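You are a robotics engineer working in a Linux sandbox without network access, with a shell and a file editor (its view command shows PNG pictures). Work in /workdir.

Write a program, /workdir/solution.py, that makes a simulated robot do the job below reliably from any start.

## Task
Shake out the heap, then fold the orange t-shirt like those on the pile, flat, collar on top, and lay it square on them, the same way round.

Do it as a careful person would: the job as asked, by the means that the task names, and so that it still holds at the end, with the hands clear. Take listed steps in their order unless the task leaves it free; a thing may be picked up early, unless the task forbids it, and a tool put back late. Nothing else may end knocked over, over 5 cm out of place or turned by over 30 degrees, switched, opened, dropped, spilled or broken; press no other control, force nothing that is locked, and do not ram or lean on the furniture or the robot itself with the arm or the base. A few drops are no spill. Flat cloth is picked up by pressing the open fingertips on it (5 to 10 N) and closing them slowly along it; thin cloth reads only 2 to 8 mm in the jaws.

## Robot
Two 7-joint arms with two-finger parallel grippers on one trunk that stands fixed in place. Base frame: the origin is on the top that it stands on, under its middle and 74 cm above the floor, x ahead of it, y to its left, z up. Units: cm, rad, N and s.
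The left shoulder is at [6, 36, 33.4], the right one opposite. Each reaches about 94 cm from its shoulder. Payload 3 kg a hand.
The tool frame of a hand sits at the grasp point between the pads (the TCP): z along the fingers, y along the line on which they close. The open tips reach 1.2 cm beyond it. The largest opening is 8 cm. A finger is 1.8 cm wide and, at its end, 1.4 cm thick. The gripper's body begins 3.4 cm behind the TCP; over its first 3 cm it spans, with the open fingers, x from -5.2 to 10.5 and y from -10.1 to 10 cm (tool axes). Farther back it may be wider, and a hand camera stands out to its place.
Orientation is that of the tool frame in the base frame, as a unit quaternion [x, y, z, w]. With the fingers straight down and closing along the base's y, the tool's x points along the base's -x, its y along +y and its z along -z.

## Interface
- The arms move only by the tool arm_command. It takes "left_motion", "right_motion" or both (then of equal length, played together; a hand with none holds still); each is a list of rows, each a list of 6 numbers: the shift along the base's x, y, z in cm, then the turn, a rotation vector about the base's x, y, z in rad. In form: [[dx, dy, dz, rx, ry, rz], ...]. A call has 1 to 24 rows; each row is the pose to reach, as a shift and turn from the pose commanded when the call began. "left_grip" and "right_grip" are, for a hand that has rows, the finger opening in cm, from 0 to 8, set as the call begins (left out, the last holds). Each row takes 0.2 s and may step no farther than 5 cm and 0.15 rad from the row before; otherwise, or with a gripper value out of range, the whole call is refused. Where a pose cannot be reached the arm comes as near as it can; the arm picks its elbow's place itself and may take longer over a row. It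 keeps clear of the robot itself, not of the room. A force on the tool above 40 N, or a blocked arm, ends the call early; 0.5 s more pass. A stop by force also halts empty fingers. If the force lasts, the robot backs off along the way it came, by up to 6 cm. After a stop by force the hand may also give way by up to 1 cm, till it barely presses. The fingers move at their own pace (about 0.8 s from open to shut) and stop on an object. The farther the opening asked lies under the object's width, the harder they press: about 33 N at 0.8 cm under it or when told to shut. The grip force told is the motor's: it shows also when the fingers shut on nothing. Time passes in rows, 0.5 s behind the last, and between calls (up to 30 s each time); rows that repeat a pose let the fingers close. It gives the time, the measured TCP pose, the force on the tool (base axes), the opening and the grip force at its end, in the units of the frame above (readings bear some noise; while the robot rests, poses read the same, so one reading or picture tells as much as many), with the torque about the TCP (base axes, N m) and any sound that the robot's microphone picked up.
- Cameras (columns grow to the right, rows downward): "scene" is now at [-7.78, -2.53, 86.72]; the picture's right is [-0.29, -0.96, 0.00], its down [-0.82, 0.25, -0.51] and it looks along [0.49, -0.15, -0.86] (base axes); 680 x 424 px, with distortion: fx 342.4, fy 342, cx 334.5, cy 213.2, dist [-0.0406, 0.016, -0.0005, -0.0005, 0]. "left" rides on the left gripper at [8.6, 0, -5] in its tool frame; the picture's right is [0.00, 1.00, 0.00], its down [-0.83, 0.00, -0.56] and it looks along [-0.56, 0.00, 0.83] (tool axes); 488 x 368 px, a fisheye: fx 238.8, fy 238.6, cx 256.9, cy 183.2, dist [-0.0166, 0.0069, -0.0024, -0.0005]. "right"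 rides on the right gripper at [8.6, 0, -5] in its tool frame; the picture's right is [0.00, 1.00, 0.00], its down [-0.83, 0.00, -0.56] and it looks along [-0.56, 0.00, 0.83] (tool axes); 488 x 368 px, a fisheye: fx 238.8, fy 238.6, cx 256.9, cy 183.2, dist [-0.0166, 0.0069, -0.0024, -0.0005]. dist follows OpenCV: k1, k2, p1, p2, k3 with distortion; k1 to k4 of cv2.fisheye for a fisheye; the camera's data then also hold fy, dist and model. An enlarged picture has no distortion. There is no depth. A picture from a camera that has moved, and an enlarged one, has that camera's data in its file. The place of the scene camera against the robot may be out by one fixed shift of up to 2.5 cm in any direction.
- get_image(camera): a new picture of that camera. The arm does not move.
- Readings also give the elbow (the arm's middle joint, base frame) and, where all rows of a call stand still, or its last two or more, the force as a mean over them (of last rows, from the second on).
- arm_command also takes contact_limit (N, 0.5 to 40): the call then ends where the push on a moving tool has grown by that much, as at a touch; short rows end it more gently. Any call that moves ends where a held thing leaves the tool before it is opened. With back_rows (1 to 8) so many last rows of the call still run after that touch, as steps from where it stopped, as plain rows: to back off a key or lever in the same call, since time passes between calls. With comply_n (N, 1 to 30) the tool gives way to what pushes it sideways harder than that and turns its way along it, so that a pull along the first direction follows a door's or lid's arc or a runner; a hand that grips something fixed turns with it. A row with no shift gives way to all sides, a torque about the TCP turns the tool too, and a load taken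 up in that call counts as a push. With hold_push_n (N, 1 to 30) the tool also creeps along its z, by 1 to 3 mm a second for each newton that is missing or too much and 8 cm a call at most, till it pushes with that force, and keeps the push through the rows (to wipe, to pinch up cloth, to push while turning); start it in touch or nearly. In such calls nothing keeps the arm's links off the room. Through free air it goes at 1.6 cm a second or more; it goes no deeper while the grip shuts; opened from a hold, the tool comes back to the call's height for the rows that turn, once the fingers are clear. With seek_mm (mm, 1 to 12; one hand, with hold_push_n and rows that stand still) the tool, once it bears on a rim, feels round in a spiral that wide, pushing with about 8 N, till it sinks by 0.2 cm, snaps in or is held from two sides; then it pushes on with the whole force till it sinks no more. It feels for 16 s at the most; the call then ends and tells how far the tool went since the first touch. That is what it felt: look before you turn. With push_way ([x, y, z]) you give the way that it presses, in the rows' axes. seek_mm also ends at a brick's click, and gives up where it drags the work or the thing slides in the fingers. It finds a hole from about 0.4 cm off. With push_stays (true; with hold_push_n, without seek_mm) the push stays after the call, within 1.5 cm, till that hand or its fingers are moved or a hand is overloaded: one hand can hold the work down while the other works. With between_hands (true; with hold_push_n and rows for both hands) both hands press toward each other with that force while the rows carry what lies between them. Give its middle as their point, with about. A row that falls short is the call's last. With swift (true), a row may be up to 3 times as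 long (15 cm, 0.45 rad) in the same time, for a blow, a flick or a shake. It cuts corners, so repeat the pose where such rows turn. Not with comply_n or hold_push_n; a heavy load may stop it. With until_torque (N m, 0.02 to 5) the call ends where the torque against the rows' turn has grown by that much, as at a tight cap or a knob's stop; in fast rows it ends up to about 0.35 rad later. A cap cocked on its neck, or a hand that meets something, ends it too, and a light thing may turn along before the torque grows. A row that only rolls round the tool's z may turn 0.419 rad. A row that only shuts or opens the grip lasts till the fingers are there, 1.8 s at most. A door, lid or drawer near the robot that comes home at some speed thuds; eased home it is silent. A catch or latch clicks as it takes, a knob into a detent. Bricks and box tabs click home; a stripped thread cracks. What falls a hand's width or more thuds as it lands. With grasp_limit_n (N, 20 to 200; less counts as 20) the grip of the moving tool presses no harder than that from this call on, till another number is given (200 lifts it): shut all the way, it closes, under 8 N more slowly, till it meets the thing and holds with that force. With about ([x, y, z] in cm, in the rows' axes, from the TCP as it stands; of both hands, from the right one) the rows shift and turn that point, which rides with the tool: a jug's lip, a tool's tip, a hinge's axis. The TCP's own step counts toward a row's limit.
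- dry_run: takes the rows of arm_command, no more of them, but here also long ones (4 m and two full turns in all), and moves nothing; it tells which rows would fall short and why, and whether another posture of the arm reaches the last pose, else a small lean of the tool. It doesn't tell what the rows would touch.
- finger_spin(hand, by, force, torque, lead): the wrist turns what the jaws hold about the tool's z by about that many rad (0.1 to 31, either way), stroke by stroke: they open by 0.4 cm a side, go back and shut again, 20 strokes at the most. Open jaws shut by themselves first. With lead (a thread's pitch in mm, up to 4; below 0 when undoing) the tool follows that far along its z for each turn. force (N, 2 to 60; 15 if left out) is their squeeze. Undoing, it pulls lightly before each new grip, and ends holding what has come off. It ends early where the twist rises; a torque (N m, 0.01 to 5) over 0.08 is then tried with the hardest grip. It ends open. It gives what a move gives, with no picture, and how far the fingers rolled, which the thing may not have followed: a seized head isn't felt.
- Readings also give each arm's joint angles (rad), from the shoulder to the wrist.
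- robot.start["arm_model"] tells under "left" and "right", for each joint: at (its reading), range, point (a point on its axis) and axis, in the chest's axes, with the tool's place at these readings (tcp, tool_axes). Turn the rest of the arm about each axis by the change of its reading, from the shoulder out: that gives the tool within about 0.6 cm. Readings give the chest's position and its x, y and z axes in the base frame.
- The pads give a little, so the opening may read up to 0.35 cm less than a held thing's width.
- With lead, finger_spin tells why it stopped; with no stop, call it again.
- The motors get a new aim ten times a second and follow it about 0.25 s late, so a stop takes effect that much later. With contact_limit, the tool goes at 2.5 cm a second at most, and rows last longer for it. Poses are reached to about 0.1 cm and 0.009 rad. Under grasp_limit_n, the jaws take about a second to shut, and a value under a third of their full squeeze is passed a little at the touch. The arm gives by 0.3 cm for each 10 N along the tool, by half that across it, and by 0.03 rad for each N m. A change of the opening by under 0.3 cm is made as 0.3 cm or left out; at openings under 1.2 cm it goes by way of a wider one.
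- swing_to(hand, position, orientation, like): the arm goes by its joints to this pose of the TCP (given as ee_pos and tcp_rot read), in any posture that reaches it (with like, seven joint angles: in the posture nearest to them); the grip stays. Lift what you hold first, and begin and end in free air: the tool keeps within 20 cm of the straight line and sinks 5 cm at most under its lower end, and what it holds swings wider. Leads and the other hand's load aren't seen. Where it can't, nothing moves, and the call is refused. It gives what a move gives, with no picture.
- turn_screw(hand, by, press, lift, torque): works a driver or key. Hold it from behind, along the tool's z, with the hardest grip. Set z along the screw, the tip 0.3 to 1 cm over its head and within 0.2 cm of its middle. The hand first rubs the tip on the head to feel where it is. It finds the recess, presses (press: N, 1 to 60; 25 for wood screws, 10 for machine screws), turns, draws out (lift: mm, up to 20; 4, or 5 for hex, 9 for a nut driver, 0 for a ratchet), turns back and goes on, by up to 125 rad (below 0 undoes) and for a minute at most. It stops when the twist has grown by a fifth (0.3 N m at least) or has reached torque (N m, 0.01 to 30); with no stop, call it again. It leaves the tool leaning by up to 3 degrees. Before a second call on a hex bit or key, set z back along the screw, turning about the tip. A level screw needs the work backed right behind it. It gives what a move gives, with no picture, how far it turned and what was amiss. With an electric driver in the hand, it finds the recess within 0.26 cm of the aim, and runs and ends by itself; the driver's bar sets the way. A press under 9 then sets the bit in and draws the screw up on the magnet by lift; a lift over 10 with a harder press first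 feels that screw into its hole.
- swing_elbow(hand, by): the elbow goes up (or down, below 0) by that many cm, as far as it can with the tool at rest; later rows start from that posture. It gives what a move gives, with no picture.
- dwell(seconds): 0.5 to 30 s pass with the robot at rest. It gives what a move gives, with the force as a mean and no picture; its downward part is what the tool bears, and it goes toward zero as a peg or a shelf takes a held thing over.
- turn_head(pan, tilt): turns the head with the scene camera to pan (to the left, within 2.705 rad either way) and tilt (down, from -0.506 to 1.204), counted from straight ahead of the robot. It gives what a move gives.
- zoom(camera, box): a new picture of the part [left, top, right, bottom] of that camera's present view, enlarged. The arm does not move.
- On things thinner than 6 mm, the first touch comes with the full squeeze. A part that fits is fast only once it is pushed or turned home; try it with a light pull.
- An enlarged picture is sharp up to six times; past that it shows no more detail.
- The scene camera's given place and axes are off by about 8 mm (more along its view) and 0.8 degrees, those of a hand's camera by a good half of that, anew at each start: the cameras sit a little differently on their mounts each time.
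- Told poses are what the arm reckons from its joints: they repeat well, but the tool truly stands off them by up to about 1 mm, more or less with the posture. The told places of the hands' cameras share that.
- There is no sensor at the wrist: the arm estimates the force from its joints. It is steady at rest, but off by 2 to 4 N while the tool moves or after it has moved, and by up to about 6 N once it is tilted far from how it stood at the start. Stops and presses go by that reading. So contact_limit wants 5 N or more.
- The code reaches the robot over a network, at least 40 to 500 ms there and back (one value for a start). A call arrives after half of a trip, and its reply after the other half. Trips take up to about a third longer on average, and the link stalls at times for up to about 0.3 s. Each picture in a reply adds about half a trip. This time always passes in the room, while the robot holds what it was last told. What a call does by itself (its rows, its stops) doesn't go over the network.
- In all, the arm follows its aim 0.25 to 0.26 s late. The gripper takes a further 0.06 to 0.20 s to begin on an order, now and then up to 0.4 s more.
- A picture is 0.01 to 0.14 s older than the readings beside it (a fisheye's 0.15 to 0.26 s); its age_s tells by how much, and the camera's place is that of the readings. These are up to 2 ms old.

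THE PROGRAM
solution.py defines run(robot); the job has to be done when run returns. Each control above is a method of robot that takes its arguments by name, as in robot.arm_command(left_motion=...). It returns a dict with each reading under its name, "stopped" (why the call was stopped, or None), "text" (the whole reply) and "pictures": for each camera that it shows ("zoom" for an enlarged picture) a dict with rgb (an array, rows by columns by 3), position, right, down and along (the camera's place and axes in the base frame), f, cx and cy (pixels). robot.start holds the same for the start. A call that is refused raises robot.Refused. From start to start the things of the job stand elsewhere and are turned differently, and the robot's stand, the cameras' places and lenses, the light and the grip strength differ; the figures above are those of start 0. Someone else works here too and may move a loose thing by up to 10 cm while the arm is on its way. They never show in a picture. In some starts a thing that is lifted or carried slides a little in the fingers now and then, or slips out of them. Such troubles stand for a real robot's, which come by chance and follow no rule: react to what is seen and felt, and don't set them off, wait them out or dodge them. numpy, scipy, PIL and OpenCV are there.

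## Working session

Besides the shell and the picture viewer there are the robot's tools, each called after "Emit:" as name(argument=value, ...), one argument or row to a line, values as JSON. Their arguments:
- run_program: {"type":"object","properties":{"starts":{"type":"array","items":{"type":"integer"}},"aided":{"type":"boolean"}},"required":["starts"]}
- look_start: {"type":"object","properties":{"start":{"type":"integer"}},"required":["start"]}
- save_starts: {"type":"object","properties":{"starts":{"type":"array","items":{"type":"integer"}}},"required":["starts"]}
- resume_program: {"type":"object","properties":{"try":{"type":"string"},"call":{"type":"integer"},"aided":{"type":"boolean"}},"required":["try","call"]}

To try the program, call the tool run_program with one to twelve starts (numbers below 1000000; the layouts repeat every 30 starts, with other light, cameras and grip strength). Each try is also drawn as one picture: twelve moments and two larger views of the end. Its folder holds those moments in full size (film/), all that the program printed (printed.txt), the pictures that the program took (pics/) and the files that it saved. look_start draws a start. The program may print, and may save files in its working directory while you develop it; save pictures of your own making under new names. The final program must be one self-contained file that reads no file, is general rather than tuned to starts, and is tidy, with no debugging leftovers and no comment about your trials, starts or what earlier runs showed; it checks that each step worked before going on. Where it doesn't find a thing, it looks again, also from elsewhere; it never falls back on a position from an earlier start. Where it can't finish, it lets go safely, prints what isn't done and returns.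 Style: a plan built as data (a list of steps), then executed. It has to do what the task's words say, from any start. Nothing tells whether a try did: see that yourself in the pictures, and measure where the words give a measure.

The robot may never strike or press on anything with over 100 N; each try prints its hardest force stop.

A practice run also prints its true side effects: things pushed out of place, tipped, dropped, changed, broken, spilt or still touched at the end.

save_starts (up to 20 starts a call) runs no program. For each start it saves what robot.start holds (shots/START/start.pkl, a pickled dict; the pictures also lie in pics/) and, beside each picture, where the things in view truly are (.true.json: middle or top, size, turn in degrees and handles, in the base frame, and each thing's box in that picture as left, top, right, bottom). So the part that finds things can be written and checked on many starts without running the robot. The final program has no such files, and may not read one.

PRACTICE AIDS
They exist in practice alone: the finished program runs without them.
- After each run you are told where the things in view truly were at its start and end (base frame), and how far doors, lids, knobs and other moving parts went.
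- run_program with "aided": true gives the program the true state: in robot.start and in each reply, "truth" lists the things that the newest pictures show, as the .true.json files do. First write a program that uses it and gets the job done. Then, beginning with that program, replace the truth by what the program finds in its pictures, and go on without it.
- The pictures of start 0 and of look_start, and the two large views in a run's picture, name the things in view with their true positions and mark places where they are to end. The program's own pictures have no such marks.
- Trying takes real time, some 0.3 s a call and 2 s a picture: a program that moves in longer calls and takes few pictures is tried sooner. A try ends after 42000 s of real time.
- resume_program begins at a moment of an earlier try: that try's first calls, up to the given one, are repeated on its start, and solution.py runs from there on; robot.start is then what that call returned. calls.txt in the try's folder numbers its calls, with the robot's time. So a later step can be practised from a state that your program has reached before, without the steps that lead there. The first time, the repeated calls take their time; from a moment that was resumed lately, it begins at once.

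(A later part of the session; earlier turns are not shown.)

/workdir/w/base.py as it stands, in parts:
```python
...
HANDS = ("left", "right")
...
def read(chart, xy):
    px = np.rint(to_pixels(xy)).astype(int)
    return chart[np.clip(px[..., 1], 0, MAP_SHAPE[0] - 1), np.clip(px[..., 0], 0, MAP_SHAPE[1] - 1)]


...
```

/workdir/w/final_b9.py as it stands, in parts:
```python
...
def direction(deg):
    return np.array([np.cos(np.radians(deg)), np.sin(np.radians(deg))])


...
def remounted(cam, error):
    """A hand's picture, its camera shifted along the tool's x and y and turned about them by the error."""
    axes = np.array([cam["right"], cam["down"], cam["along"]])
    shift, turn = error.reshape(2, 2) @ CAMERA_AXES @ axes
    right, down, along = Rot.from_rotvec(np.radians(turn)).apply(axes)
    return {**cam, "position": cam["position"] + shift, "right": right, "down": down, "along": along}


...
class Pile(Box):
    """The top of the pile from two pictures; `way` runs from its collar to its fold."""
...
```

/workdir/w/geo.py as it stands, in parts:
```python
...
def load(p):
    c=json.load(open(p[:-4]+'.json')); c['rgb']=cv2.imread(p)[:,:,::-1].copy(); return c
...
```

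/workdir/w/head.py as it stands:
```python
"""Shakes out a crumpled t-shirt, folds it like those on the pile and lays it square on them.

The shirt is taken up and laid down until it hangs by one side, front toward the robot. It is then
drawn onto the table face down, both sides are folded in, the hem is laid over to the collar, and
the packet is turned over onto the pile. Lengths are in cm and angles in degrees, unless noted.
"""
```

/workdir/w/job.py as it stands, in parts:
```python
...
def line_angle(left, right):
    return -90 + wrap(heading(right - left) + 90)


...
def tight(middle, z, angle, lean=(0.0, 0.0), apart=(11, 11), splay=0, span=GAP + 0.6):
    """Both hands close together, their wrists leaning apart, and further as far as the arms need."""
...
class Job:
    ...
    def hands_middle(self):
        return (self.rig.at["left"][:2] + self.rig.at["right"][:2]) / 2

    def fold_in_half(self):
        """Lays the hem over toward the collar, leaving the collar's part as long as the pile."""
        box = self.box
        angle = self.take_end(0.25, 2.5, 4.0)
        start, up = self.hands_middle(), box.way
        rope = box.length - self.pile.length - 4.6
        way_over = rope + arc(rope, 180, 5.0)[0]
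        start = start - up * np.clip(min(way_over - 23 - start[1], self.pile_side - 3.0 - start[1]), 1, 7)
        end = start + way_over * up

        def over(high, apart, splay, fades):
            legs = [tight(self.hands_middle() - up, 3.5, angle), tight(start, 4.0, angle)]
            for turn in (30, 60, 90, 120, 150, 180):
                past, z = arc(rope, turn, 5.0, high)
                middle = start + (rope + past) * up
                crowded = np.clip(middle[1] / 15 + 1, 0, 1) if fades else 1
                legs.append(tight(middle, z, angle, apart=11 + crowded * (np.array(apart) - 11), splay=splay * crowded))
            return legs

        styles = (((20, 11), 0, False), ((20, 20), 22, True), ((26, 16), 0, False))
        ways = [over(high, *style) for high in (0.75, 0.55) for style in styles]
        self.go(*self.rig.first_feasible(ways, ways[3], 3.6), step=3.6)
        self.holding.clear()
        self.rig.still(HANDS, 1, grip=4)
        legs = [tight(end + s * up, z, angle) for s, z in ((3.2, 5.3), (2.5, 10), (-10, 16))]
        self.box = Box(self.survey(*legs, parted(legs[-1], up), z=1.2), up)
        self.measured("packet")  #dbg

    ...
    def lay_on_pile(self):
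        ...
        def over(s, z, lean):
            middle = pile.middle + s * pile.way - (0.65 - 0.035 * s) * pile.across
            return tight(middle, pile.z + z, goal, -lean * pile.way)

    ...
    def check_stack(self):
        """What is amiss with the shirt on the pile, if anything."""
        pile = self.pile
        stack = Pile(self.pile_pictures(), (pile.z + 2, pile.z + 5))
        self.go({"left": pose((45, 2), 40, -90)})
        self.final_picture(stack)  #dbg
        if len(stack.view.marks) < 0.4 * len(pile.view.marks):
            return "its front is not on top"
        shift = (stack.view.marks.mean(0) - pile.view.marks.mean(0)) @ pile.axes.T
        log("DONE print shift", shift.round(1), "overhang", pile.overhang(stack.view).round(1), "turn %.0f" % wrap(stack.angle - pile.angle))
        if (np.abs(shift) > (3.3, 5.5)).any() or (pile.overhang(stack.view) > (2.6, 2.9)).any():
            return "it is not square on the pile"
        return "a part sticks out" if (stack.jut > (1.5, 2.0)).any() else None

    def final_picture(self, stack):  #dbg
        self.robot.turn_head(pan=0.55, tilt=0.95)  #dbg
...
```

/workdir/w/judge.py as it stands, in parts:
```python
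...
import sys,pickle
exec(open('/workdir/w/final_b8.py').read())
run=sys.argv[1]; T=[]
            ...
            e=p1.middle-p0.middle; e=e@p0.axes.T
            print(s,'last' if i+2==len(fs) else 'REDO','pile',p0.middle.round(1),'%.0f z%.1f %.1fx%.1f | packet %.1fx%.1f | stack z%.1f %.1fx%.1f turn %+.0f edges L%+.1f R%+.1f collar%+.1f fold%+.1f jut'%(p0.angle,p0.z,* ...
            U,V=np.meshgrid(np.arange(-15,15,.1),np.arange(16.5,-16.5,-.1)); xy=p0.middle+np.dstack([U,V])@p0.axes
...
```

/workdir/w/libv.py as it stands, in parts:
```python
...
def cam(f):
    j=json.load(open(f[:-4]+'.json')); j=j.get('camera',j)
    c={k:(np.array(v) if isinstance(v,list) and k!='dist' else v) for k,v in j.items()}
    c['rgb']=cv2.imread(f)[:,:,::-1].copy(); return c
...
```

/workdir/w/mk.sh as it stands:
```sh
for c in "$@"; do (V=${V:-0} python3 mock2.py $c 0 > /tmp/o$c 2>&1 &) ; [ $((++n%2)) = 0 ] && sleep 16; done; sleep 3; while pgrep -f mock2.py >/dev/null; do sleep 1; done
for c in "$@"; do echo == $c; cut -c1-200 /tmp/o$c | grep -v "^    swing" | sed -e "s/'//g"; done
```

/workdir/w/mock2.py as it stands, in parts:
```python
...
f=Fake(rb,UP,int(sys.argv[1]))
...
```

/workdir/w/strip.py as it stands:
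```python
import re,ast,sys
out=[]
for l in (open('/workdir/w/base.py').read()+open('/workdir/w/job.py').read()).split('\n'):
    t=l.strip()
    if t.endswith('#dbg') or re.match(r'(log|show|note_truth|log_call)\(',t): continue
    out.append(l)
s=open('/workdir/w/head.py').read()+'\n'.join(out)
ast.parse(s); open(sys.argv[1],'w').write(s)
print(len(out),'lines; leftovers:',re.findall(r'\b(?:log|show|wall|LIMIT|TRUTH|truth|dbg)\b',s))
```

```bash
cd /workdir/w; python3 - <<'E'
s=open('job.py').read()
def rep(a,b):
    global s
    assert s.count(a)==1,(a,s.count(a))
    s=s.replace(a,b)
rep("""            middle = pile.middle + s * pile.way - (0.65 - 0.035 * s) * pile.across
            return tight(middle, pile.z + z, goal, -lean * pile.way)""",
"""            return tight(pile.middle + s * pile.way - 0.2 * pile.across, pile.z + z, goal, -lean * pile.way)""")
rep('''        """Lays the hem over toward the collar, leaving the collar's part as long as the pile."""''',
'''        """Lays the hem over toward the collar, leaving the collar's part as long as the pile.
        A slant of the hem is mirrored and the right hand pulls a little less, which keeps the fold square."""''')
rep("""        start, up = self.hands_middle(), box.way
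        rope = box.length - self.pile.length - 4.6""",
"""        slant = np.clip(line_angle(*(self.rig.at[h][:2] for h in HANDS)) - angle + 3.3, -4, 12)
        start, up = self.hands_middle(), box.way
        rope = box.length - self.pile.length - 4.6""")
rep("legs = [tight(self.hands_middle() - up, 3.5, angle), tight(start, 4.0, angle)]","legs = [tight(self.hands_middle() - up, 3.5, angle + slant), tight(start, 4.0, angle + slant)]")
rep("""                middle = start + (rope + past) * up
""","""                middle, line = start + (rope + past) * up, angle + slant * np.cos(np.radians(turn))
""")
rep("legs.append(tight(middle, z, angle, apart=11","legs.append(tight(middle, z, line, apart=11")
rep("legs = [tight(end + s * up, z, angle) for s, z in","legs = [tight(end + s * up, z, angle - slant) for s, z in")
rep('''            return "it is not square on the pile"
''','''            return "it is not square on the pile"
        if abs(stack.collar_offset()) > 2.3:
            return "its collar is not in the middle"
''')
open('job.py','w').write(s)
E
grep -n "is_plausible" -B3 -A3 job.py base.py | head -30; sed -n '/def fold_in_half/,/def lay_on_pile/p' job.py; cat mock2.py | head -90
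```

```text
job.py-204-        log("pile", self.middle.round(1), self.z, "%.1f x %.1f way %.0f print %.1f fill %.2f jut" % (self.width, self.length, self.angle, len(view.marks) / RES ** 2, self.fill), self.jut.round(1))
job.py-205-        show("pile", view.rgb, view.mask, [], [self.corners])
job.py-206-
job.py:207:    def is_plausible(self):
job.py-208-        return 15 < self.width < 22 and 19 < self.length < 26 and self.fill > 0.95 and len(self.view.marks) > 0
job.py-209-
job.py-210-
--
job.py-387-                pile = Pile(self.pile_pictures(*vantage), (1.0, 12.0))
job.py-388-            except Trouble:
job.py-389-                continue
job.py:390:            if pile.is_plausible():
job.py-391-                self.pile = pile
job.py-392-                break
job.py-393-        if self.pile is None:
    def fold_in_half(self):
        """Lays the hem over toward the collar, leaving the collar's part as long as the pile.
        A slant of the hem is mirrored and the right hand pulls a little less, which keeps the fold square."""
        box = self.box
        angle = self.take_end(0.25, 2.5, 4.0)
        slant = np.clip(line_angle(*(self.rig.at[h][:2] for h in HANDS)) - angle + 3.3, -4, 12)
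        start, up = self.hands_middle(), box.way
        rope = box.length - self.pile.length - 4.6
        way_over = rope + arc(rope, 180, 5.0)[0]
        start = start - up * np.clip(min(way_over - 23 - start[1], self.pile_side - 3.0 - start[1]), 1, 7)
        end = start + way_over * up

        def over(high, apart, splay, fades):
            legs = [tight(self.hands_middle() - up, 3.5, angle + slant), tight(start, 4.0, angle + slant)]
            for turn in (30, 60, 90, 120, 150, 180):
                past, z = arc(rope, turn, 5.0, high)
                middle, line = start + (rope + past) * up, angle + slant * np.cos(np.radians(turn))
                crowded = np.clip(middle[1] / 15 + 1, 0, 1) if fades else 1
                legs.append(tight(middle, z, line, apart=11 + crowded * (np.array(apart) - 11), splay=splay * crowded))
            return legs

        styles = (((20, 11), 0, False), ((20, 20), 22, True), ((26, 16), 0, False))
        ways = [over(high, *style) for high in (0.75, 0.55) for style in styles]
        self.go(*self.rig.first_feasible(ways, ways[3], 3.6), step=3.6)
        self.holding.clear()
        self.rig.still(HANDS, 1, grip=4)
        legs = [tight(end + s * up, z, angle - slant) for s, z in ((3.2, 5.3), (2.5, 10), (-10, 16))]
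        self.box = Box(self.survey(*legs, parted(legs[-1], up), z=1.2), up)
        self.measured("packet")  #dbg

    # ---- onto the pile

    def lay_on_pile(self):
import sys,pickle,numpy as np,os
from scipy.spatial.transform import Rotation as Rot
sys.path.insert(0,'/workdir/w')
import kin
np.set_printoptions(precision=1,suppress=True,linewidth=190)
UP=float(os.environ.get('UP',0)); VERB=int(os.environ.get('V',0))
def segd(a,b,c,d):
    t=np.linspace(0,1,12)[:,None]; return np.linalg.norm((a+(b-a)*t)[:,None]-(c+(d-c)*t),axis=-1).min()
def parts(h,q):
    P,Q,pts,axs=kin.fk(h,q,True)
    return dict(upper=(pts[1],pts[2]),fore=(pts[3],pts[4]),wrist=(pts[4],P-20.7*Q[:,2]),hand=(P-27*Q[:,2],P-8*Q[:,2]))
def clear(q):
    L,R=parts('left',q['left']),parts('right',q['right'])
    return min((segd(*a,*b),k+'-'+l) for k,a in L.items() for l,b in R.items() if (k,l)!=('hand','hand'))
class R:
    class Refused(Exception):pass
    def __init__(s,i):
        s.start=pickle.load(open(f'/workdir/shots/{i}/start.pkl','rb')); s.s=dict(s.start); s.q={h:np.array(s.s[h+'_joint angles']) for h in('left','right')}
    def get_image(s,camera):
        c=dict(s.start['pictures'][camera])
        if camera!='scene':
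            Q=Rot.from_quat(s.s[camera+'_tcp_rot'])
            c['position']=np.array(s.s[camera+'_ee_pos'])+Q.apply([8.6,0,-5]); c['right']=Q.apply([0,1,0]); c['down']=Q.apply([-.83,0,-.5578]); c['along']=Q.apply([-.5578,0,.83])
        return {'pictures':{camera:c}}
    def zoom(s,**k): return {'pictures':{'zoom':s.start['pictures']['scene']}}
    def dry_run(s,**k):
        q=dict(s.q); bad=False
        for h in q:
            for row in k.get(h+'_motion',[]):
                q[h],e=kin.ik(h,np.array(s.s[h+'_ee_pos'])+row[:3],Rot.from_rotvec(row[3:])*Rot.from_quat(s.s[h+'_tcp_rot']),q[h]); bad|=e>.5
        return {'text':'would fall short' if bad else 'ok'}
    def turn_head(s,**k): return s.s
    def note(s,h):
        P,Q,pts,_=kin.fk(h,s.q[h],True)
        s.s[h+'_ee_pos']=P.round(2).tolist(); s.s[h+'_tcp_rot']=Rot.from_matrix(Q).as_quat().tolist(); s.s[h+'_elbow']=pts[3]; s.s[h+'_joint angles']=s.q[h]
    def swing_to(s,hand,position,orientation,like):
        s.s=dict(s.s); old=s.q[hand]; s.q[hand],e=kin.ik(hand,np.array(position),Rot.from_quat(orientation),like); s.note(hand)
        if VERB: print('    swing',hand,old,'->',s.q[hand],round(e,1))
        s.s['t']+=1.5
        return s.s
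    def arm_command(s,**k):
        s.s=dict(s.s); hs=[h for h in('left','right') if h+'_motion' in k]; n=len(k[hs[0]+'_motion'])
        W={h:dict(e=0,el=99,q3=0,q5=0) for h in hs}; C=(99,'')
        for i in range(n):
            for h in hs:
                row=np.array(k[h+'_motion'][i]); last=np.array(k[h+'_motion'][i-1]) if i else np.zeros(6)
                for t in(.5,1):
                    r=last+(row-last)*t
                    s.q[h],e=kin.ik(h,np.array(s.s[h+'_ee_pos'])+r[:3],Rot.from_rotvec(r[3:])*Rot.from_quat(s.s[h+'_tcp_rot']),s.q[h])
                w=W[h]; w['e']=max(w['e'],e); w['el']=min(w['el'],kin.fk(h,s.q[h],True)[2][3][0]); w['q3']=max(w['q3'],abs(s.q[h][2])); w['q5']=max(w['q5'],abs(s.q[h][4]))
            C=min(C,clear(s.q))
        for h in hs: s.note(h)
        s.s['t']+=n*.2+.8; s.s['stopped']=None; s.s['text']=''
        bad=any(w['e']>.3 or w['el']<-13.5 or w['q3']>1 for w in W.values()) or C[0]<13
        if (bad or VERB) and n>3:
            import inspect
            print('  %s t=%.0f'%('BAD' if bad else 'ok ',s.s['t']),[f.function for f in inspect.stack() if f.function not in('arm_command','command','move','go','run','_plain_run','try_to','lift_and_lay','<module>','spread')][::-1],*['%s%s q3 %.1f(%.1f) q5 %.1f e %.1f el %.0f |'%(h[0],np.round(s.s[h+'_ee_pos']),s.q[h][2],w['q3'],w['q5'],w['e'],w['el']) for h,w in W.items()],'%.0f %s'%C)
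        return s.s
d='/tmp/mk%s'%sys.argv[1]; os.makedirs(d,exist_ok=True); os.chdir(d); os.system('rm -f *.png')
exec(''.join(open('/workdir/w/'+f+'.py').read() for f in('dbg','base','job','tail','fake')))
SHORT=not os.environ.get('LONG')
_run0=run
rb=R(int(sys.argv[2]) if len(sys.argv)>2 else 0)
f=Fake(rb,UP,int(sys.argv[1]))
_Fake=Fake; Fake=lambda *a:f
run(rb,0,int(sys.argv[1]))
print('\n'.join(l[:170] for l in _LOG if l.split()[0] in('END','TROUBLE','PLACE','Traceback','DONE','FLAW','FAR','CAL')))
```

```bash
cd /workdir/w; python3 - <<'E'
s=open('job.py').read()
def rep(a,b):
    global s
    assert s.count(a)==1,(a,s.count(a))
    s=s.replace(a,b)
rep('''    def is_plausible(self):
''','''    def collar_offset(self):
        """How far the collar lies beside the middle, told by the place and the slant of the print."""
        marks = self.view.marks - self.middle

        def lined_up(angle):
            along = marks[::2] @ direction(angle)
            return np.exp(-(along[:, None] - along) ** 2).sum()

        angle = max(self.angle + np.arange(-15, 15.1, 0.5), key=lined_up)
        across, way = direction(angle - 90), direction(angle)
        return (np.percentile(marks @ across, [2, 98]).mean() * across - self.length / 2 * way) @ self.across

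    def is_plausible(self):
''')
rep("np.clip(min(way_over - 23 - start[1], self.pile_side - 3.0 - start[1]), 1, 7)","np.clip(min(way_over + slant / 8 - 23, self.pile_side - 3.0) - start[1], 1, 7)")
open('job.py','w').write(s)
E
python3 strip.py /tmp/cand.py; diff final_b9.py /tmp/cand.py; awk 'length>120' /tmp/cand.py
cat > t54.py <<'E'
from libv import *
import pickle
exec(open('/tmp/cand.py').read())
D=pickle.load(open('/tmp/d1.pkl','rb'))+pickle.load(open('/tmp/d2.pkl','rb'))
for e in D:
    if e['bad']: continue
    def C(f):
        c=cam(f); return remounted(c,e['err'][f[:-4].split('_')[-1]]) if e['run']>'021' else c
    cs=[C(f) for f in e['files'][6:8]+e['files'][10:12]]
    p0=Pile(cs[:2],(1,12)); p1=Pile(cs[2:],(p0.z+2,p0.z+5))
    print(e['s'],'%+.1f/%+.1f'%(p0.collar_offset(),p1.collar_offset()),end=' | ')
E
python3 t54.py; echo; timeout 400 bash mk.sh 0 1 2 3 | grep -v "^CAL"
```

```text
1409 lines; leftovers: ['wall']
742a743,754
>     def collar_offset(self):
>         """How far the collar lies beside the middle, told by the place and the slant of the print."""
>         marks = self.view.marks - self.middle
> 
>         def lined_up(angle):
>             along = marks[::2] @ direction(angle)
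>             return np.exp(-(along[:, None] - along) ** 2).sum()
> 
>         angle = max(self.angle + np.arange(-15, 15.1, 0.5), key=lined_up)
>         across, way = direction(angle - 90), direction(angle)
>         return (np.percentile(marks @ across, [2, 98]).mean() * across - self.length / 2 * way) @ self.across
> 
1264c1276,1277
<         """Lays the hem over toward the collar, leaving the collar's part as long as the pile."""
---
>         """Lays the hem over toward the collar, leaving the collar's part as long as the pile.
>         A slant of the hem is mirrored and the right hand pulls a little less, which keeps the fold square."""
1266a1280
>         slant = np.clip(line_angle(*(self.rig.at[h][:2] for h in HANDS)) - angle + 3.3, -4, 12)
1270c1284
<         start = start - up * np.clip(min(way_over - 23 - start[1], self.pile_side - 3.0 - start[1]), 1, 7)
---
>         start = start - up * np.clip(min(way_over + slant / 8 - 23, self.pile_side - 3.0) - start[1], 1, 7)
1274c1288
<             legs = [tight(self.hands_middle() - up, 3.5, angle), tight(start, 4.0, angle)]
---
>             legs = [tight(self.hands_middle() - up, 3.5, angle + slant), tight(start, 4.0, angle + slant)]
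1277c1291
<                 middle = start + (rope + past) * up
---
>                 middle, line = start + (rope + past) * up, angle + slant * np.cos(np.radians(turn))
1279c1293
<                 legs.append(tight(middle, z, angle, apart=11 + crowded * (np.array(apart) - 11), splay=splay * crowded))
---
>                 legs.append(tight(middle, z, line, apart=11 + crowded * (np.array(apart) - 11), splay=splay * crowded))
1287c1301
<         legs = [tight(end + s * up, z, angle) for s, z in ((3.2, 5.3), (2.5, 10), (-10, 16))]
---
>         legs = [tight(end + s * up, z, angle - slant) for s, z in ((3.2, 5.3), (2.5, 10), (-10, 16))]
1306,1307c1320
<             middle = pile.middle + s * pile.way - (0.65 - 0.035 * s) * pile.across
<             return tight(middle, pile.z + z, goal, -lean * pile.way)
---
>             return tight(pile.middle + s * pile.way - 0.2 * pile.across, pile.z + z, goal, -lean * pile.way)
1332a1346,1347
>         if abs(stack.collar_offset()) > 2.3:
>             return "its collar is not in the middle"
36 +0.2/+2.9 | 37 +0.0/-0.8 | 38 +0.2/-1.4 | 39 +0.3/+0.9 | 40 +0.2/+2.5 | 42 +0.1/+1.0 | 43 +0.0/+0.2 | 43 -0.1/-0.9 | 44 +0.1/+3.1 | 45 +0.1/+0.9 | 47 +0.2/+1.8 | 24 +0.2/-0.0 | 25 -0.1/-0.9 | 26 +0.1/-0.8 | 27 +0.2/+1.2 | 28 +0.1/-0.6 | 29 +0.2/-0.9 | 49 +0.2/-0.4 | 50 +0.2/-0.5 | 51 -0.0/+2.4 | 52 -0.0/+1.5 | 53 +0.0/+0.4 | 60 -0.0/+1.1 | 61 +0.0/+0.6 | 62 +0.1/+0.7 | 62 +0.1/-0.1 | 63 +0.2/+0.8 | 64 +0.1/-0.7 | 65 +0.3/+1.8 | 66 +0.4/+1.3 | 67 +0.1/+0.5 | 68 +0.1/-1.1 | 69 +0.2/+1.1 | 70 +0.2/+1.4 | 71 +0.1/+1.1 | 72 -0.1/-0.2 | 73 +0.2/+0.0 | 74 +0.1/-1.0 | 75 +0.1/+2.5 | 76 +0.5/+0.2 | 77 +0.2/-0.0 | 78 +0.1/-0.4 | 79 +0.4/+1.5 | 80 +0.0/+0.3 | 81 -0.1/-0.6 | 82 -0.1/+2.6 | 
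== 0
Setback at spread the shirt and fold one side in: the shirt does not lie open.
  BAD t=67 [attempt, pinch] l[50.  1. 14.] q3 -0.1(0.1) q5 0.1 e 0.0 el 5 | r[23.  1. 14.] q3 1.5(1.5) q5 0.6 e 0.0 el -13 | 17 fore-hand
  BAD t=91 [lay, lay_by_side] l[22.  6.  4.] q3 -0.0(0.1) q5 0.1 e 0.0 el 9 | r[ 20. -31.  11.] q3 -0.5(0.5) q5 0.2 e 0.4 el -0 | 33 hand-wrist
  BAD t=122 [fold_in_half, take_end, pinch, catch] l[51.  3.  2.] q3 -0.1(0.1) q5 0.3 e 0.0 el 24 | r[37.  4.  2.] q3 0.0(0.1) q5 0.8 e 0.0 el 18 | 12 fore-hand
  BAD t=128 [fold_in_half] l[ 50. -23.   5.] q3 0.1(0.1) q5 0.4 e 0.0 el 24 | r[ 36. -22.   5.] q3 0.0(0.2) q5 1.2 e 0.0 el 12 | 12 fore-hand
  BAD t=133 [fold_in_half, survey, to_survey] l[51.  3. 19.] q3 -0.2(0.2) q5 0.3 e 0.0 el 17 | r[ 36. -19.  19.] q3 -0.2(0.2) q5 1.1 e 0.0 el 3 | 9 fore-hand
  BAD t=157 [lay_on_pile] l[45.  9. 34.] q3 -0.2(0.2) q5 0.2 e 0.0 el 8 | r[38. -4. 34.] q3 -0.3(0.3) q5 1.4 e 0.0 el -11 | 10 fore-hand
  BAD t=173 [lay_on_pile] l[46. 40. 30.] q3 -0.5(0.5) q5 0.5 e 0.0 el 1 | r[ 42. -55.  30.] q3 -1.0(1.0) q5 1.1 e 0.0 el -5 | 21 wrist-hand
wall 16
TROUBLE the shirt does not lie open
FAR {left: ([12.4, 1.2], 8.9), right: ([19.6, 33.1], 11.3)} [ 43.2 -16.1] -92.0 [0.  8.5]
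PLACE -1.0 45
== 1
Setback at spread the shirt and fold one side in: the shirt does not lie open.
  BAD t=90 [fold_in_half, take_end, pinch, catch] l[51.  3.  2.] q3 -0.1(0.1) q5 0.3 e 0.0 el 24 | r[37.  4.  2.] q3 0.0(0.1) q5 0.8 e 0.0 el 18 | 12 fore-hand
  BAD t=97 [fold_in_half] l[ 50. -23.   5.] q3 0.1(0.1) q5 0.4 e 0.0 el 24 | r[ 36. -22.   5.] q3 0.0(0.2) q5 1.2 e 0.0 el 12 | 12 fore-hand
  BAD t=101 [fold_in_half, survey, to_survey] l[51.  3. 19.] q3 -0.2(0.2) q5 0.3 e 0.0 el 17 | r[ 36. -19.  19.] q3 -0.2(0.2) q5 1.1 e 0.0 el 3 | 9 fore-hand
  BAD t=125 [lay_on_pile] l[45.  9. 34.] q3 -0.2(0.2) q5 0.2 e 0.0 el 8 | r[38. -4. 34.] q3 -0.3(0.3) q5 1.4 e 0.0 el -11 | 10 fore-hand
  BAD t=142 [lay_on_pile] l[46. 40. 30.] q3 -0.5(0.5) q5 0.5 e 0.0 el 1 | r[ 42. -55.  30.] q3 -1.0(1.0) q5 1.1 e 0.0 el -5 | 21 wrist-hand
wall 14
TROUBLE the shirt does not lie open
FAR {left: ([12.4, 1.2], 8.9), right: ([19.6, 33.1], 11.3)} [ 43.2 -16.1] -92.0 [0.  8.5]
PLACE -1.0 45
== 2
Setback at spread the shirt and fold one side in: the shirt does not lie open.
  BAD t=67 [attempt, pinch] l[50.  1. 14.] q3 -0.1(0.1) q5 0.1 e 0.0 el 5 | r[23.  1. 14.] q3 1.5(1.5) q5 0.6 e 0.0 el -13 | 17 fore-hand
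  BAD t=123 [fold_in_half, take_end, pinch, catch] l[51. 10.  2.] q3 0.1(0.1) q5 0.2 e 0.0 el 25 | r[37. 11.  2.] q3 -0.0(0.0) q5 0.6 e 0.0 el 18 | 12 fore-hand
  BAD t=130 [fold_in_half] l[ 50. -21.   5.] q3 0.2(0.2) q5 0.2 e 0.0 el 25 | r[ 35. -20.   5.] q3 -0.2(0.2) q5 1.2 e 0.0 el 13 | 12 fore-hand
  BAD t=134 [fold_in_half, survey, to_survey] l[51.  3. 19.] q3 -0.0(0.1) q5 0.1 e 0.0 el 18 | r[ 35. -19.  19.] q3 -0.3(0.3) q5 1.1 e 0.0 el 4 | 10 fore-hand
wall 16
TROUBLE the shirt does not lie open
FAR {left: ([12.4, 1.2], 8.8), right: ([19.6, 33.1], 11.1)} [43.3 -9.4] -92.0 [0.  8.5]
PLACE -1.0 45
== 3
Setback at spread the shirt and fold one side in: the shirt does not lie open.
  BAD t=92 [fold_in_half, take_end, pinch, catch] l[51. 10.  2.] q3 0.1(0.1) q5 0.2 e 0.0 el 25 | r[37. 11.  2.] q3 -0.0(0.0) q5 0.6 e 0.0 el 18 | 12 fore-hand
  BAD t=98 [fold_in_half] l[ 50. -21.   5.] q3 0.2(0.2) q5 0.2 e 0.0 el 25 | r[ 35. -20.   5.] q3 -0.2(0.2) q5 1.2 e 0.0 el 13 | 12 fore-hand
  BAD t=102 [fold_in_half, survey, to_survey] l[51.  3. 19.] q3 -0.0(0.1) q5 0.1 e 0.0 el 18 | r[ 35. -19.  19.] q3 -0.3(0.3) q5 1.1 e 0.0 el 4 | 10 fore-hand
wall 14
TROUBLE the shirt does not lie open
FAR {left: ([12.4, 1.2], 8.8), right: ([19.6, 33.1], 11.1)} [43.3 -9.4] -92.0 [0.  8.5]
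PLACE -1.0 45
```

```bash
cd /workdir/w; sed -i 's/if abs(stack.collar_offset()) > 2.3:/if abs(stack.collar_offset()) > 2.0:/' job.py; sed -e "s/'job','tail'/'job_b9','tail'/" -e "s/%.0f %s'%C/%.1f %s'%C/" mock2.py > /tmp/mock_old.py; sed -e "s/%.0f %s'%C/%.1f %s'%C/" mock2.py > /tmp/mock_new.py; (python3 /tmp/mock_old.py 1 0 | grep "\[.fold_in_half" | sed 's/^/old/' & python3 /tmp/mock_new.py 3 0 >/dev/null; wait); python3 /tmp/mock_new.py 1 0 | grep "\[.fold_in_half" | sed 's/^/new/'; grep -h -A3 "^PINCH.*, 12, " ../runs/022_start*/log.txt | grep DRY | cut -c1-110 | sort | uniq -c | sort -rn | head -20
```

```text
old  BAD t=90 ['fold_in_half', 'take_end', 'pinch', 'catch'] l[51.  3.  2.] q3 -0.1(0.1) q5 0.3 e 0.0 el 24 | r[37.  4.  2.] q3 0.0(0.1) q5 0.8 e 0.0 el 18 | 11.9 fore-hand
old  BAD t=97 ['fold_in_half'] l[ 50. -23.   5.] q3 0.0(0.1) q5 0.3 e 0.0 el 24 | r[ 35. -23.   5.] q3 0.0(0.2) q5 1.2 e 0.0 el 12 | 11.4 fore-hand
old  BAD t=101 ['fold_in_half', 'survey', 'to_survey'] l[51.  4. 19.] q3 -0.2(0.2) q5 0.3 e 0.0 el 17 | r[ 36. -20.  19.] q3 -0.2(0.2) q5 1.1 e 0.0 el 3 | 9.6 fore-hand
new  BAD t=90 ['fold_in_half', 'take_end', 'pinch', 'catch'] l[51.  3.  2.] q3 -0.1(0.1) q5 0.3 e 0.0 el 24 | r[37.  4.  2.] q3 0.0(0.1) q5 0.8 e 0.0 el 18 | 11.9 fore-hand
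new  BAD t=97 ['fold_in_half'] l[ 50. -23.   5.] q3 0.1(0.1) q5 0.4 e 0.0 el 24 | r[ 36. -22.   5.] q3 0.0(0.2) q5 1.2 e 0.0 el 12 | 11.8 fore-hand
new  BAD t=101 ['fold_in_half', 'survey', 'to_survey'] l[51.  3. 19.] q3 -0.2(0.2) q5 0.3 e 0.0 el 17 | r[ 36. -19.  19.] q3 -0.2(0.2) q5 1.1 e 0.0 el 3 | 9.1 fore-hand
      7   DRY 24 every row is in reach
      7   DRY 18 every row is in reach
      4   DRY 23 every row is in reach
      3   DRY 17 every row is in reach
      1   DRY 19 every row is in reach
```

```bash
cd /workdir/w; python3 strip.py /workdir/solution.py; cp job.py job_b10.py; cp /workdir/solution.py final_b10.py; python3 -m py_compile final_b10.py && echo ok; awk 'length>120' final_b10.py; grep -n "collar_offset" final_b10.py; rm -rf /workdir/__pycache__
```

```text
1409 lines; leftovers: ['wall']
ok
743:    def collar_offset(self):
1346:        if abs(stack.collar_offset()) > 2.0:
```

Emit:
run_program(
  starts=[84,85,86,87,88,89,90,91,92,93],
  aided=false,
)

```text
start 84: the program ran to its end; ended at 263 s after 151 calls; force stops 0; side effects: none; picture: runs/025_start84/film.png
truly, at the start (base frame, cm): orange t-shirt middle [40.9, -20.6, 2.7], its own corners (two of the hem, then the upper outer ends) [[41.9, -21.0, 0.1], [38.2, -16.4, 0.1], [35.8, -13.2, 0.2], [46.5, -27.9, 0.1]], the middle of its top edge [40.5, -9.9, 0.3], 24% lying open
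truly, at the end (base frame, cm): orange t-shirt middle [33.2, 26.5, 6.3], its own corners (two of the hem, then the upper outer ends) [[25.4, 19.1, 5.6], [25.7, 28.1, 7.3], [26.1, 32.8, 6.4], [29.8, 29.1, 7.4]], the middle of its top edge [22.4, 24.9, 5.1], 28% lying open

start 85: the program ran to its end; ended at 355 s after 171 calls; force stops 0; side effects: none; picture: runs/025_start85/film.png
truly, at the start (base frame, cm): orange t-shirt middle [39.2, -17.7, 2.7], its own corners (two of the hem, then the upper outer ends) [[38.5, -16.9, 0.1], [40.2, -22.6, 0.1], [41.2, -26.5, 0.2], [36.8, -8.9, 0.1]], the middle of its top edge [35.7, -27.8, 0.3], 24% lying open
truly, at the end (base frame, cm): orange t-shirt middle [30.9, 35.7, 6.5], its own corners (two of the hem, then the upper outer ends) [[24.0, 30.3, 5.1], [25.9, 39.7, 6.3], [24.7, 43.3, 5.3], [28.8, 38.1, 8.2]], the middle of its top edge [18.4, 34.9, 5.1], 29% lying open

start 86: the program ran to its end; ended at 546 s after 310 calls; force stops 0; side effects: none; picture: runs/025_start86/film.png
truly, at the start (base frame, cm): orange t-shirt middle [38.2, -19.9, 2.7], its own corners (two of the hem, then the upper outer ends) [[37.5, -20.7, 0.1], [43.1, -18.8, 0.1], [46.9, -17.7, 0.2], [29.5, -22.7, 0.1]], the middle of its top edge [48.5, -23.1, 0.3], 25% lying open
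truly, at the end (base frame, cm): orange t-shirt middle [36.7, 34.0, 6.3], its own corners (two of the hem, then the upper outer ends) [[29.0, 29.0, 5.2], [30.3, 37.7, 6.0], [30.3, 42.9, 6.2], [35.2, 35.6, 6.1]], the middle of its top edge [24.2, 34.4, 5.1], 31% lying open
Setback at 'spread the shirt and fold one side in': the shirt does not lie open.

start 87: the program ran to its end; ended at 318 s after 154 calls; force stops 0; side effects: none; picture: runs/025_start87/film.png
truly, at the start (base frame, cm): orange t-shirt middle [40.7, -17.9, 2.7], its own corners (two of the hem, then the upper outer ends) [[40.8, -16.8, 0.1], [37.5, -21.6, 0.1], [35.1, -24.9, 0.2], [46.0, -10.4, 0.1]], the middle of its top edge [30.6, -21.5, 0.3], 24% lying open
truly, at the end (base frame, cm): orange t-shirt middle [37.1, 33.4, 6.2], its own corners (two of the hem, then the upper outer ends) [[29.7, 25.3, 5.6], [32.1, 36.3, 5.2], [30.5, 39.8, 5.1], [31.7, 34.7, 5.1]], the middle of its top edge [24.4, 35.2, 4.1], 32% lying open

start 88: the program ran to its end; ended at 386 s after 194 calls; force stops 0; side effects: none; picture: runs/025_start88/film.png
truly, at the start (base frame, cm): orange t-shirt middle [41.4, -20.0, 2.7], its own corners (two of the hem, then the upper outer ends) [[42.4, -19.9, 0.1], [37.1, -17.4, 0.1], [33.6, -15.5, 0.2], [49.6, -24.1, 0.1]], the middle of its top edge [36.3, -10.5, 0.3], 25% lying open
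truly, at the end (base frame, cm): orange t-shirt middle [37.4, 29.4, 6.3], its own corners (two of the hem, then the upper outer ends) [[33.0, 22.4, 5.8], [28.2, 29.7, 6.1], [29.5, 34.9, 6.0], [32.8, 29.2, 8.2]], the middle of its top edge [26.3, 26.2, 5.1], 30% lying open
Setback at 'shake out the heap': the cloth slipped from the fingers.

start 89: the program ran to its end; ended at 339 s after 187 calls; force stops 0; side effects: none; picture: runs/025_start89/film.png
truly, at the start (base frame, cm): orange t-shirt middle [40.4, -20.2, 2.8], its own corners (two of the hem, then the upper outer ends) [[44.6, -25.3, 0.2], [47.1, -16.4, 0.2], [46.1, -12.5, 0.1], [39.4, -29.5, 0.1]], the middle of its top edge [33.4, -12.8, 0.2], 20% lying open
truly, at the end (base frame, cm): orange t-shirt middle [33.2, 27.2, 6.3], its own corners (two of the hem, then the upper outer ends) [[24.6, 19.3, 5.5], [23.9, 27.4, 5.7], [26.6, 33.7, 6.3], [31.4, 28.4, 8.0]], the middle of its top edge [22.2, 25.9, 5.1], 29% lying open

start 90: the program ran to its end; ended at 1018 s after 498 calls; force stops 2, the hardest at 52 N; side effects: none; picture: runs/025_start90/film.png
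truly, at the start (base frame, cm): orange t-shirt middle [39.4, -17.6, 2.7], its own corners (two of the hem, then the upper outer ends) [[38.8, -16.8, 0.1], [39.7, -22.6, 0.1], [40.3, -26.6, 0.2], [38.2, -8.5, 0.1]], the middle of its top edge [34.6, -27.2, 0.3], 24% lying open
truly, at the end (base frame, cm): orange t-shirt middle [35.7, 34.4, 6.3], its own corners (two of the hem, then the upper outer ends) [[26.2, 31.6, 5.1], [28.0, 36.8, 5.5], [30.1, 43.3, 5.7], [36.0, 36.7, 6.8]], the middle of its top edge [23.8, 35.4, 5.1], 28% lying open
Setback at 'lay it on the pile': its collar is not in the middle.
Setback: the cloth slipped from the fingers.

start 91: the program ran to its end; ended at 282 s after 152 calls; force stops 0; side effects: none; picture: runs/025_start91/film.png
truly, at the start (base frame, cm): orange t-shirt middle [40.8, -19.8, 2.8], its own corners (two of the hem, then the upper outer ends) [[46.9, -22.1, 0.2], [44.7, -13.2, 0.2], [41.9, -10.2, 0.1], [44.5, -28.3, 0.1]], the middle of its top edge [31.0, -16.9, 0.2], 20% lying open; folded orange t-shirt middle [39.0, 30.2, 3.9], turned 90.0 degrees; folded orange t-shirt middle [38.0, 29.9, 1.8], turned 88.0 degrees; shirt board middle [38.5, 29.7, 0.4], turned 89.0 degrees
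truly, at the end (base frame, cm): orange t-shirt middle [39.9, 30.9, 6.4], its own corners (two of the hem, then the upper outer ends) [[32.8, 27.2, 5.1], [34.5, 35.0, 6.0], [33.6, 38.8, 5.9], [36.5, 32.8, 8.4]], the middle of its top edge [28.3, 29.7, 5.1], 28% lying open

start 92: the program ran to its end; ended at 527 s after 268 calls; force stops 1, the hardest at 54 N; side effects: none; picture: runs/025_start92/film.png
truly, at the start (base frame, cm): orange t-shirt middle [40.7, -18.8, 2.8], its own corners (two of the hem, then the upper outer ends) [[46.1, -15.0, 0.2], [37.4, -11.8, 0.2], [33.5, -12.5, 0.1], [49.9, -20.4, 0.1]], the middle of its top edge [32.9, -25.3, 0.2], 20% lying open
truly, at the end (base frame, cm): orange t-shirt middle [31.4, 36.7, 6.3], its own corners (two of the hem, then the upper outer ends) [[24.5, 26.8, 5.9], [21.7, 36.9, 6.6], [24.4, 41.8, 6.3], [30.8, 38.9, 6.0]], the middle of its top edge [20.7, 33.5, 5.1], 28% lying open
Setback: the cloth slipped from the fingers.
Setback at 'spread the shirt and fold one side in': the shirt does not lie open.

start 93: the program ran to its end; ended at 594 s after 352 calls; force stops 0; side effects: none; picture: runs/025_start93/film.png
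truly, at the start (base frame, cm): orange t-shirt middle [40.2, -18.3, 2.8], its own corners (two of the hem, then the upper outer ends) [[42.3, -12.1, 0.2], [33.5, -14.7, 0.2], [30.6, -17.6, 0.1], [48.6, -14.2, 0.1]], the middle of its top edge [37.7, -28.2, 0.2], 20% lying open
truly, at the end (base frame, cm): orange t-shirt middle [34.4, 29.8, 6.4], its own corners (two of the hem, then the upper outer ends) [[24.8, 29.7, 5.1], [31.3, 37.8, 5.1], [31.3, 39.5, 5.6], [31.4, 28.1, 7.9]], the middle of its top edge [22.5, 34.6, 5.1], 32% lying open
Setback at 'spread the shirt and fold one side in': the shirt does not lie open.
Setback at 'fold the other side in': it is not square, or a part sticks out.
```

```bash
cd /workdir/w; cmp ../solution.py final_b10.py && echo same; sed -i "s/final_b8.py/final_b10.py/; s/'cal %.2f %.2f'%/'collar %+.1f'%p1.collar_offset(),'cal %.2f %.2f'%/" judge.py; python3 judge.py 025 84 85 86 87 88 89 90 91 92 93
```

```text
same
84 last pile [32.8 26.4] 10 z3.8 17.8x21.2 | packet 18.6x20.9 | stack z6.8 18.5x21.5 turn +1 edges L+0.1 R+0.6 collar-0.0 fold+0.4 jut [0.7 0.8] over [1.3 0.8] print +0.4 collar -0.2 cal 0.08 0.06
85 last pile [30. 36.] 0 z4.0 17.9x21.1 | packet 17.2x22.3 | stack z7.8 17.5x22.0 turn +2 edges L-1.0 R+0.6 collar+0.5 fold+0.5 jut [0.5 0.7] over [1.  1.4] print +1.0 collar -0.0 cal 0.10 0.10
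86 last pile [36.  34.1] -3 z5.0 17.8x21.1 | packet 19.3x21.7 | stack z8.2 19.0x22.7 turn -1 edges L+0.2 R+0.9 collar+0.9 fold+0.7 jut [0.6 0.8] over [1.4 1.7] print +0.4 collar +0.3 cal 0.08 0.05
87 last pile [36.8 32.2] -3 z4.2 17.9x21.2 | packet 19.0x22.9 | stack z7.2 19.4x23.0 turn -2 edges L+1.5 R-0.0 collar+1.4 fold+0.5 jut [1.2 0.9] over [2.1 2.4] print -2.0 collar -1.7 cal 0.05 0.04
88 last pile [36.4 30.3] 16 z4.8 17.8x21.0 | packet 18.9x21.2 | stack z7.8 18.8x21.9 turn +5 edges L-0.6 R+1.6 collar-0.0 fold+0.9 jut [0.8 0.8] over [2.4 1.6] print +1.1 collar -0.1 cal 0.07 0.08
89 last pile [33.2 26.4] 11 z4.2 17.7x21.1 | packet 18.9x20.8 | stack z7.5 18.4x21.4 turn +0 edges L+0.9 R-0.1 collar+0.0 fold+0.3 jut [1.2 1. ] over [1.3 0.9] print -0.6 collar -1.5 cal 0.08 0.04
90 REDO pile [34.5 33.7] -7 z3.8 18.1x21.2 | packet 19.1x20.6 | stack z7.0 19.1x20.9 turn +2 edges L+1.2 R-0.2 collar-0.7 fold+0.3 jut [0.5 0.7] over [1.4 0.8] print -2.2 collar -3.6 cal 0.10 0.06
90 last pile [34.6 33.7] -7 z3.8 18.1x21.3 | packet 17.1x22.3 | stack z7.2 17.9x22.0 turn +1 edges L+0.5 R-0.6 collar+0.1 fold+0.6 jut [0.4 0.9] over [0.7 1. ] print -0.7 collar -0.6 cal 0.10 0.06
91 last pile [39.4 30.1] -0 z3.8 17.7x21.0 | packet 17.4x21.9 | stack z7.0 18.0x21.9 turn +1 edges L+0.4 R-0.1 collar+0.6 fold+0.3 jut [0.5 0.7] over [0.8 1.4] print +0.2 collar +0.3 cal 0.05 0.05
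92 last pile [29.9 36.3] 15 z4.2 18.1x21.1 | packet 18.5x21.3 | stack z7.5 18.8x20.9 turn +3 edges L-0.1 R+0.8 collar-1.1 fold+1.0 jut [1.3 0.9] over [2.3 1.5] print -0.1 collar -1.1 cal 0.10 0.06
93 last pile [33.7 30.4] -25 z4.2 17.8x21.1 | packet 19.0x22.1 | stack z7.0 19.9x23.0 turn -0 edges L+0.7 R+1.5 collar+0.8 fold+1.0 jut [0.8 0.9] over [1.8 1.7] print +1.3 collar +1.4 cal 0.07 0.04
```

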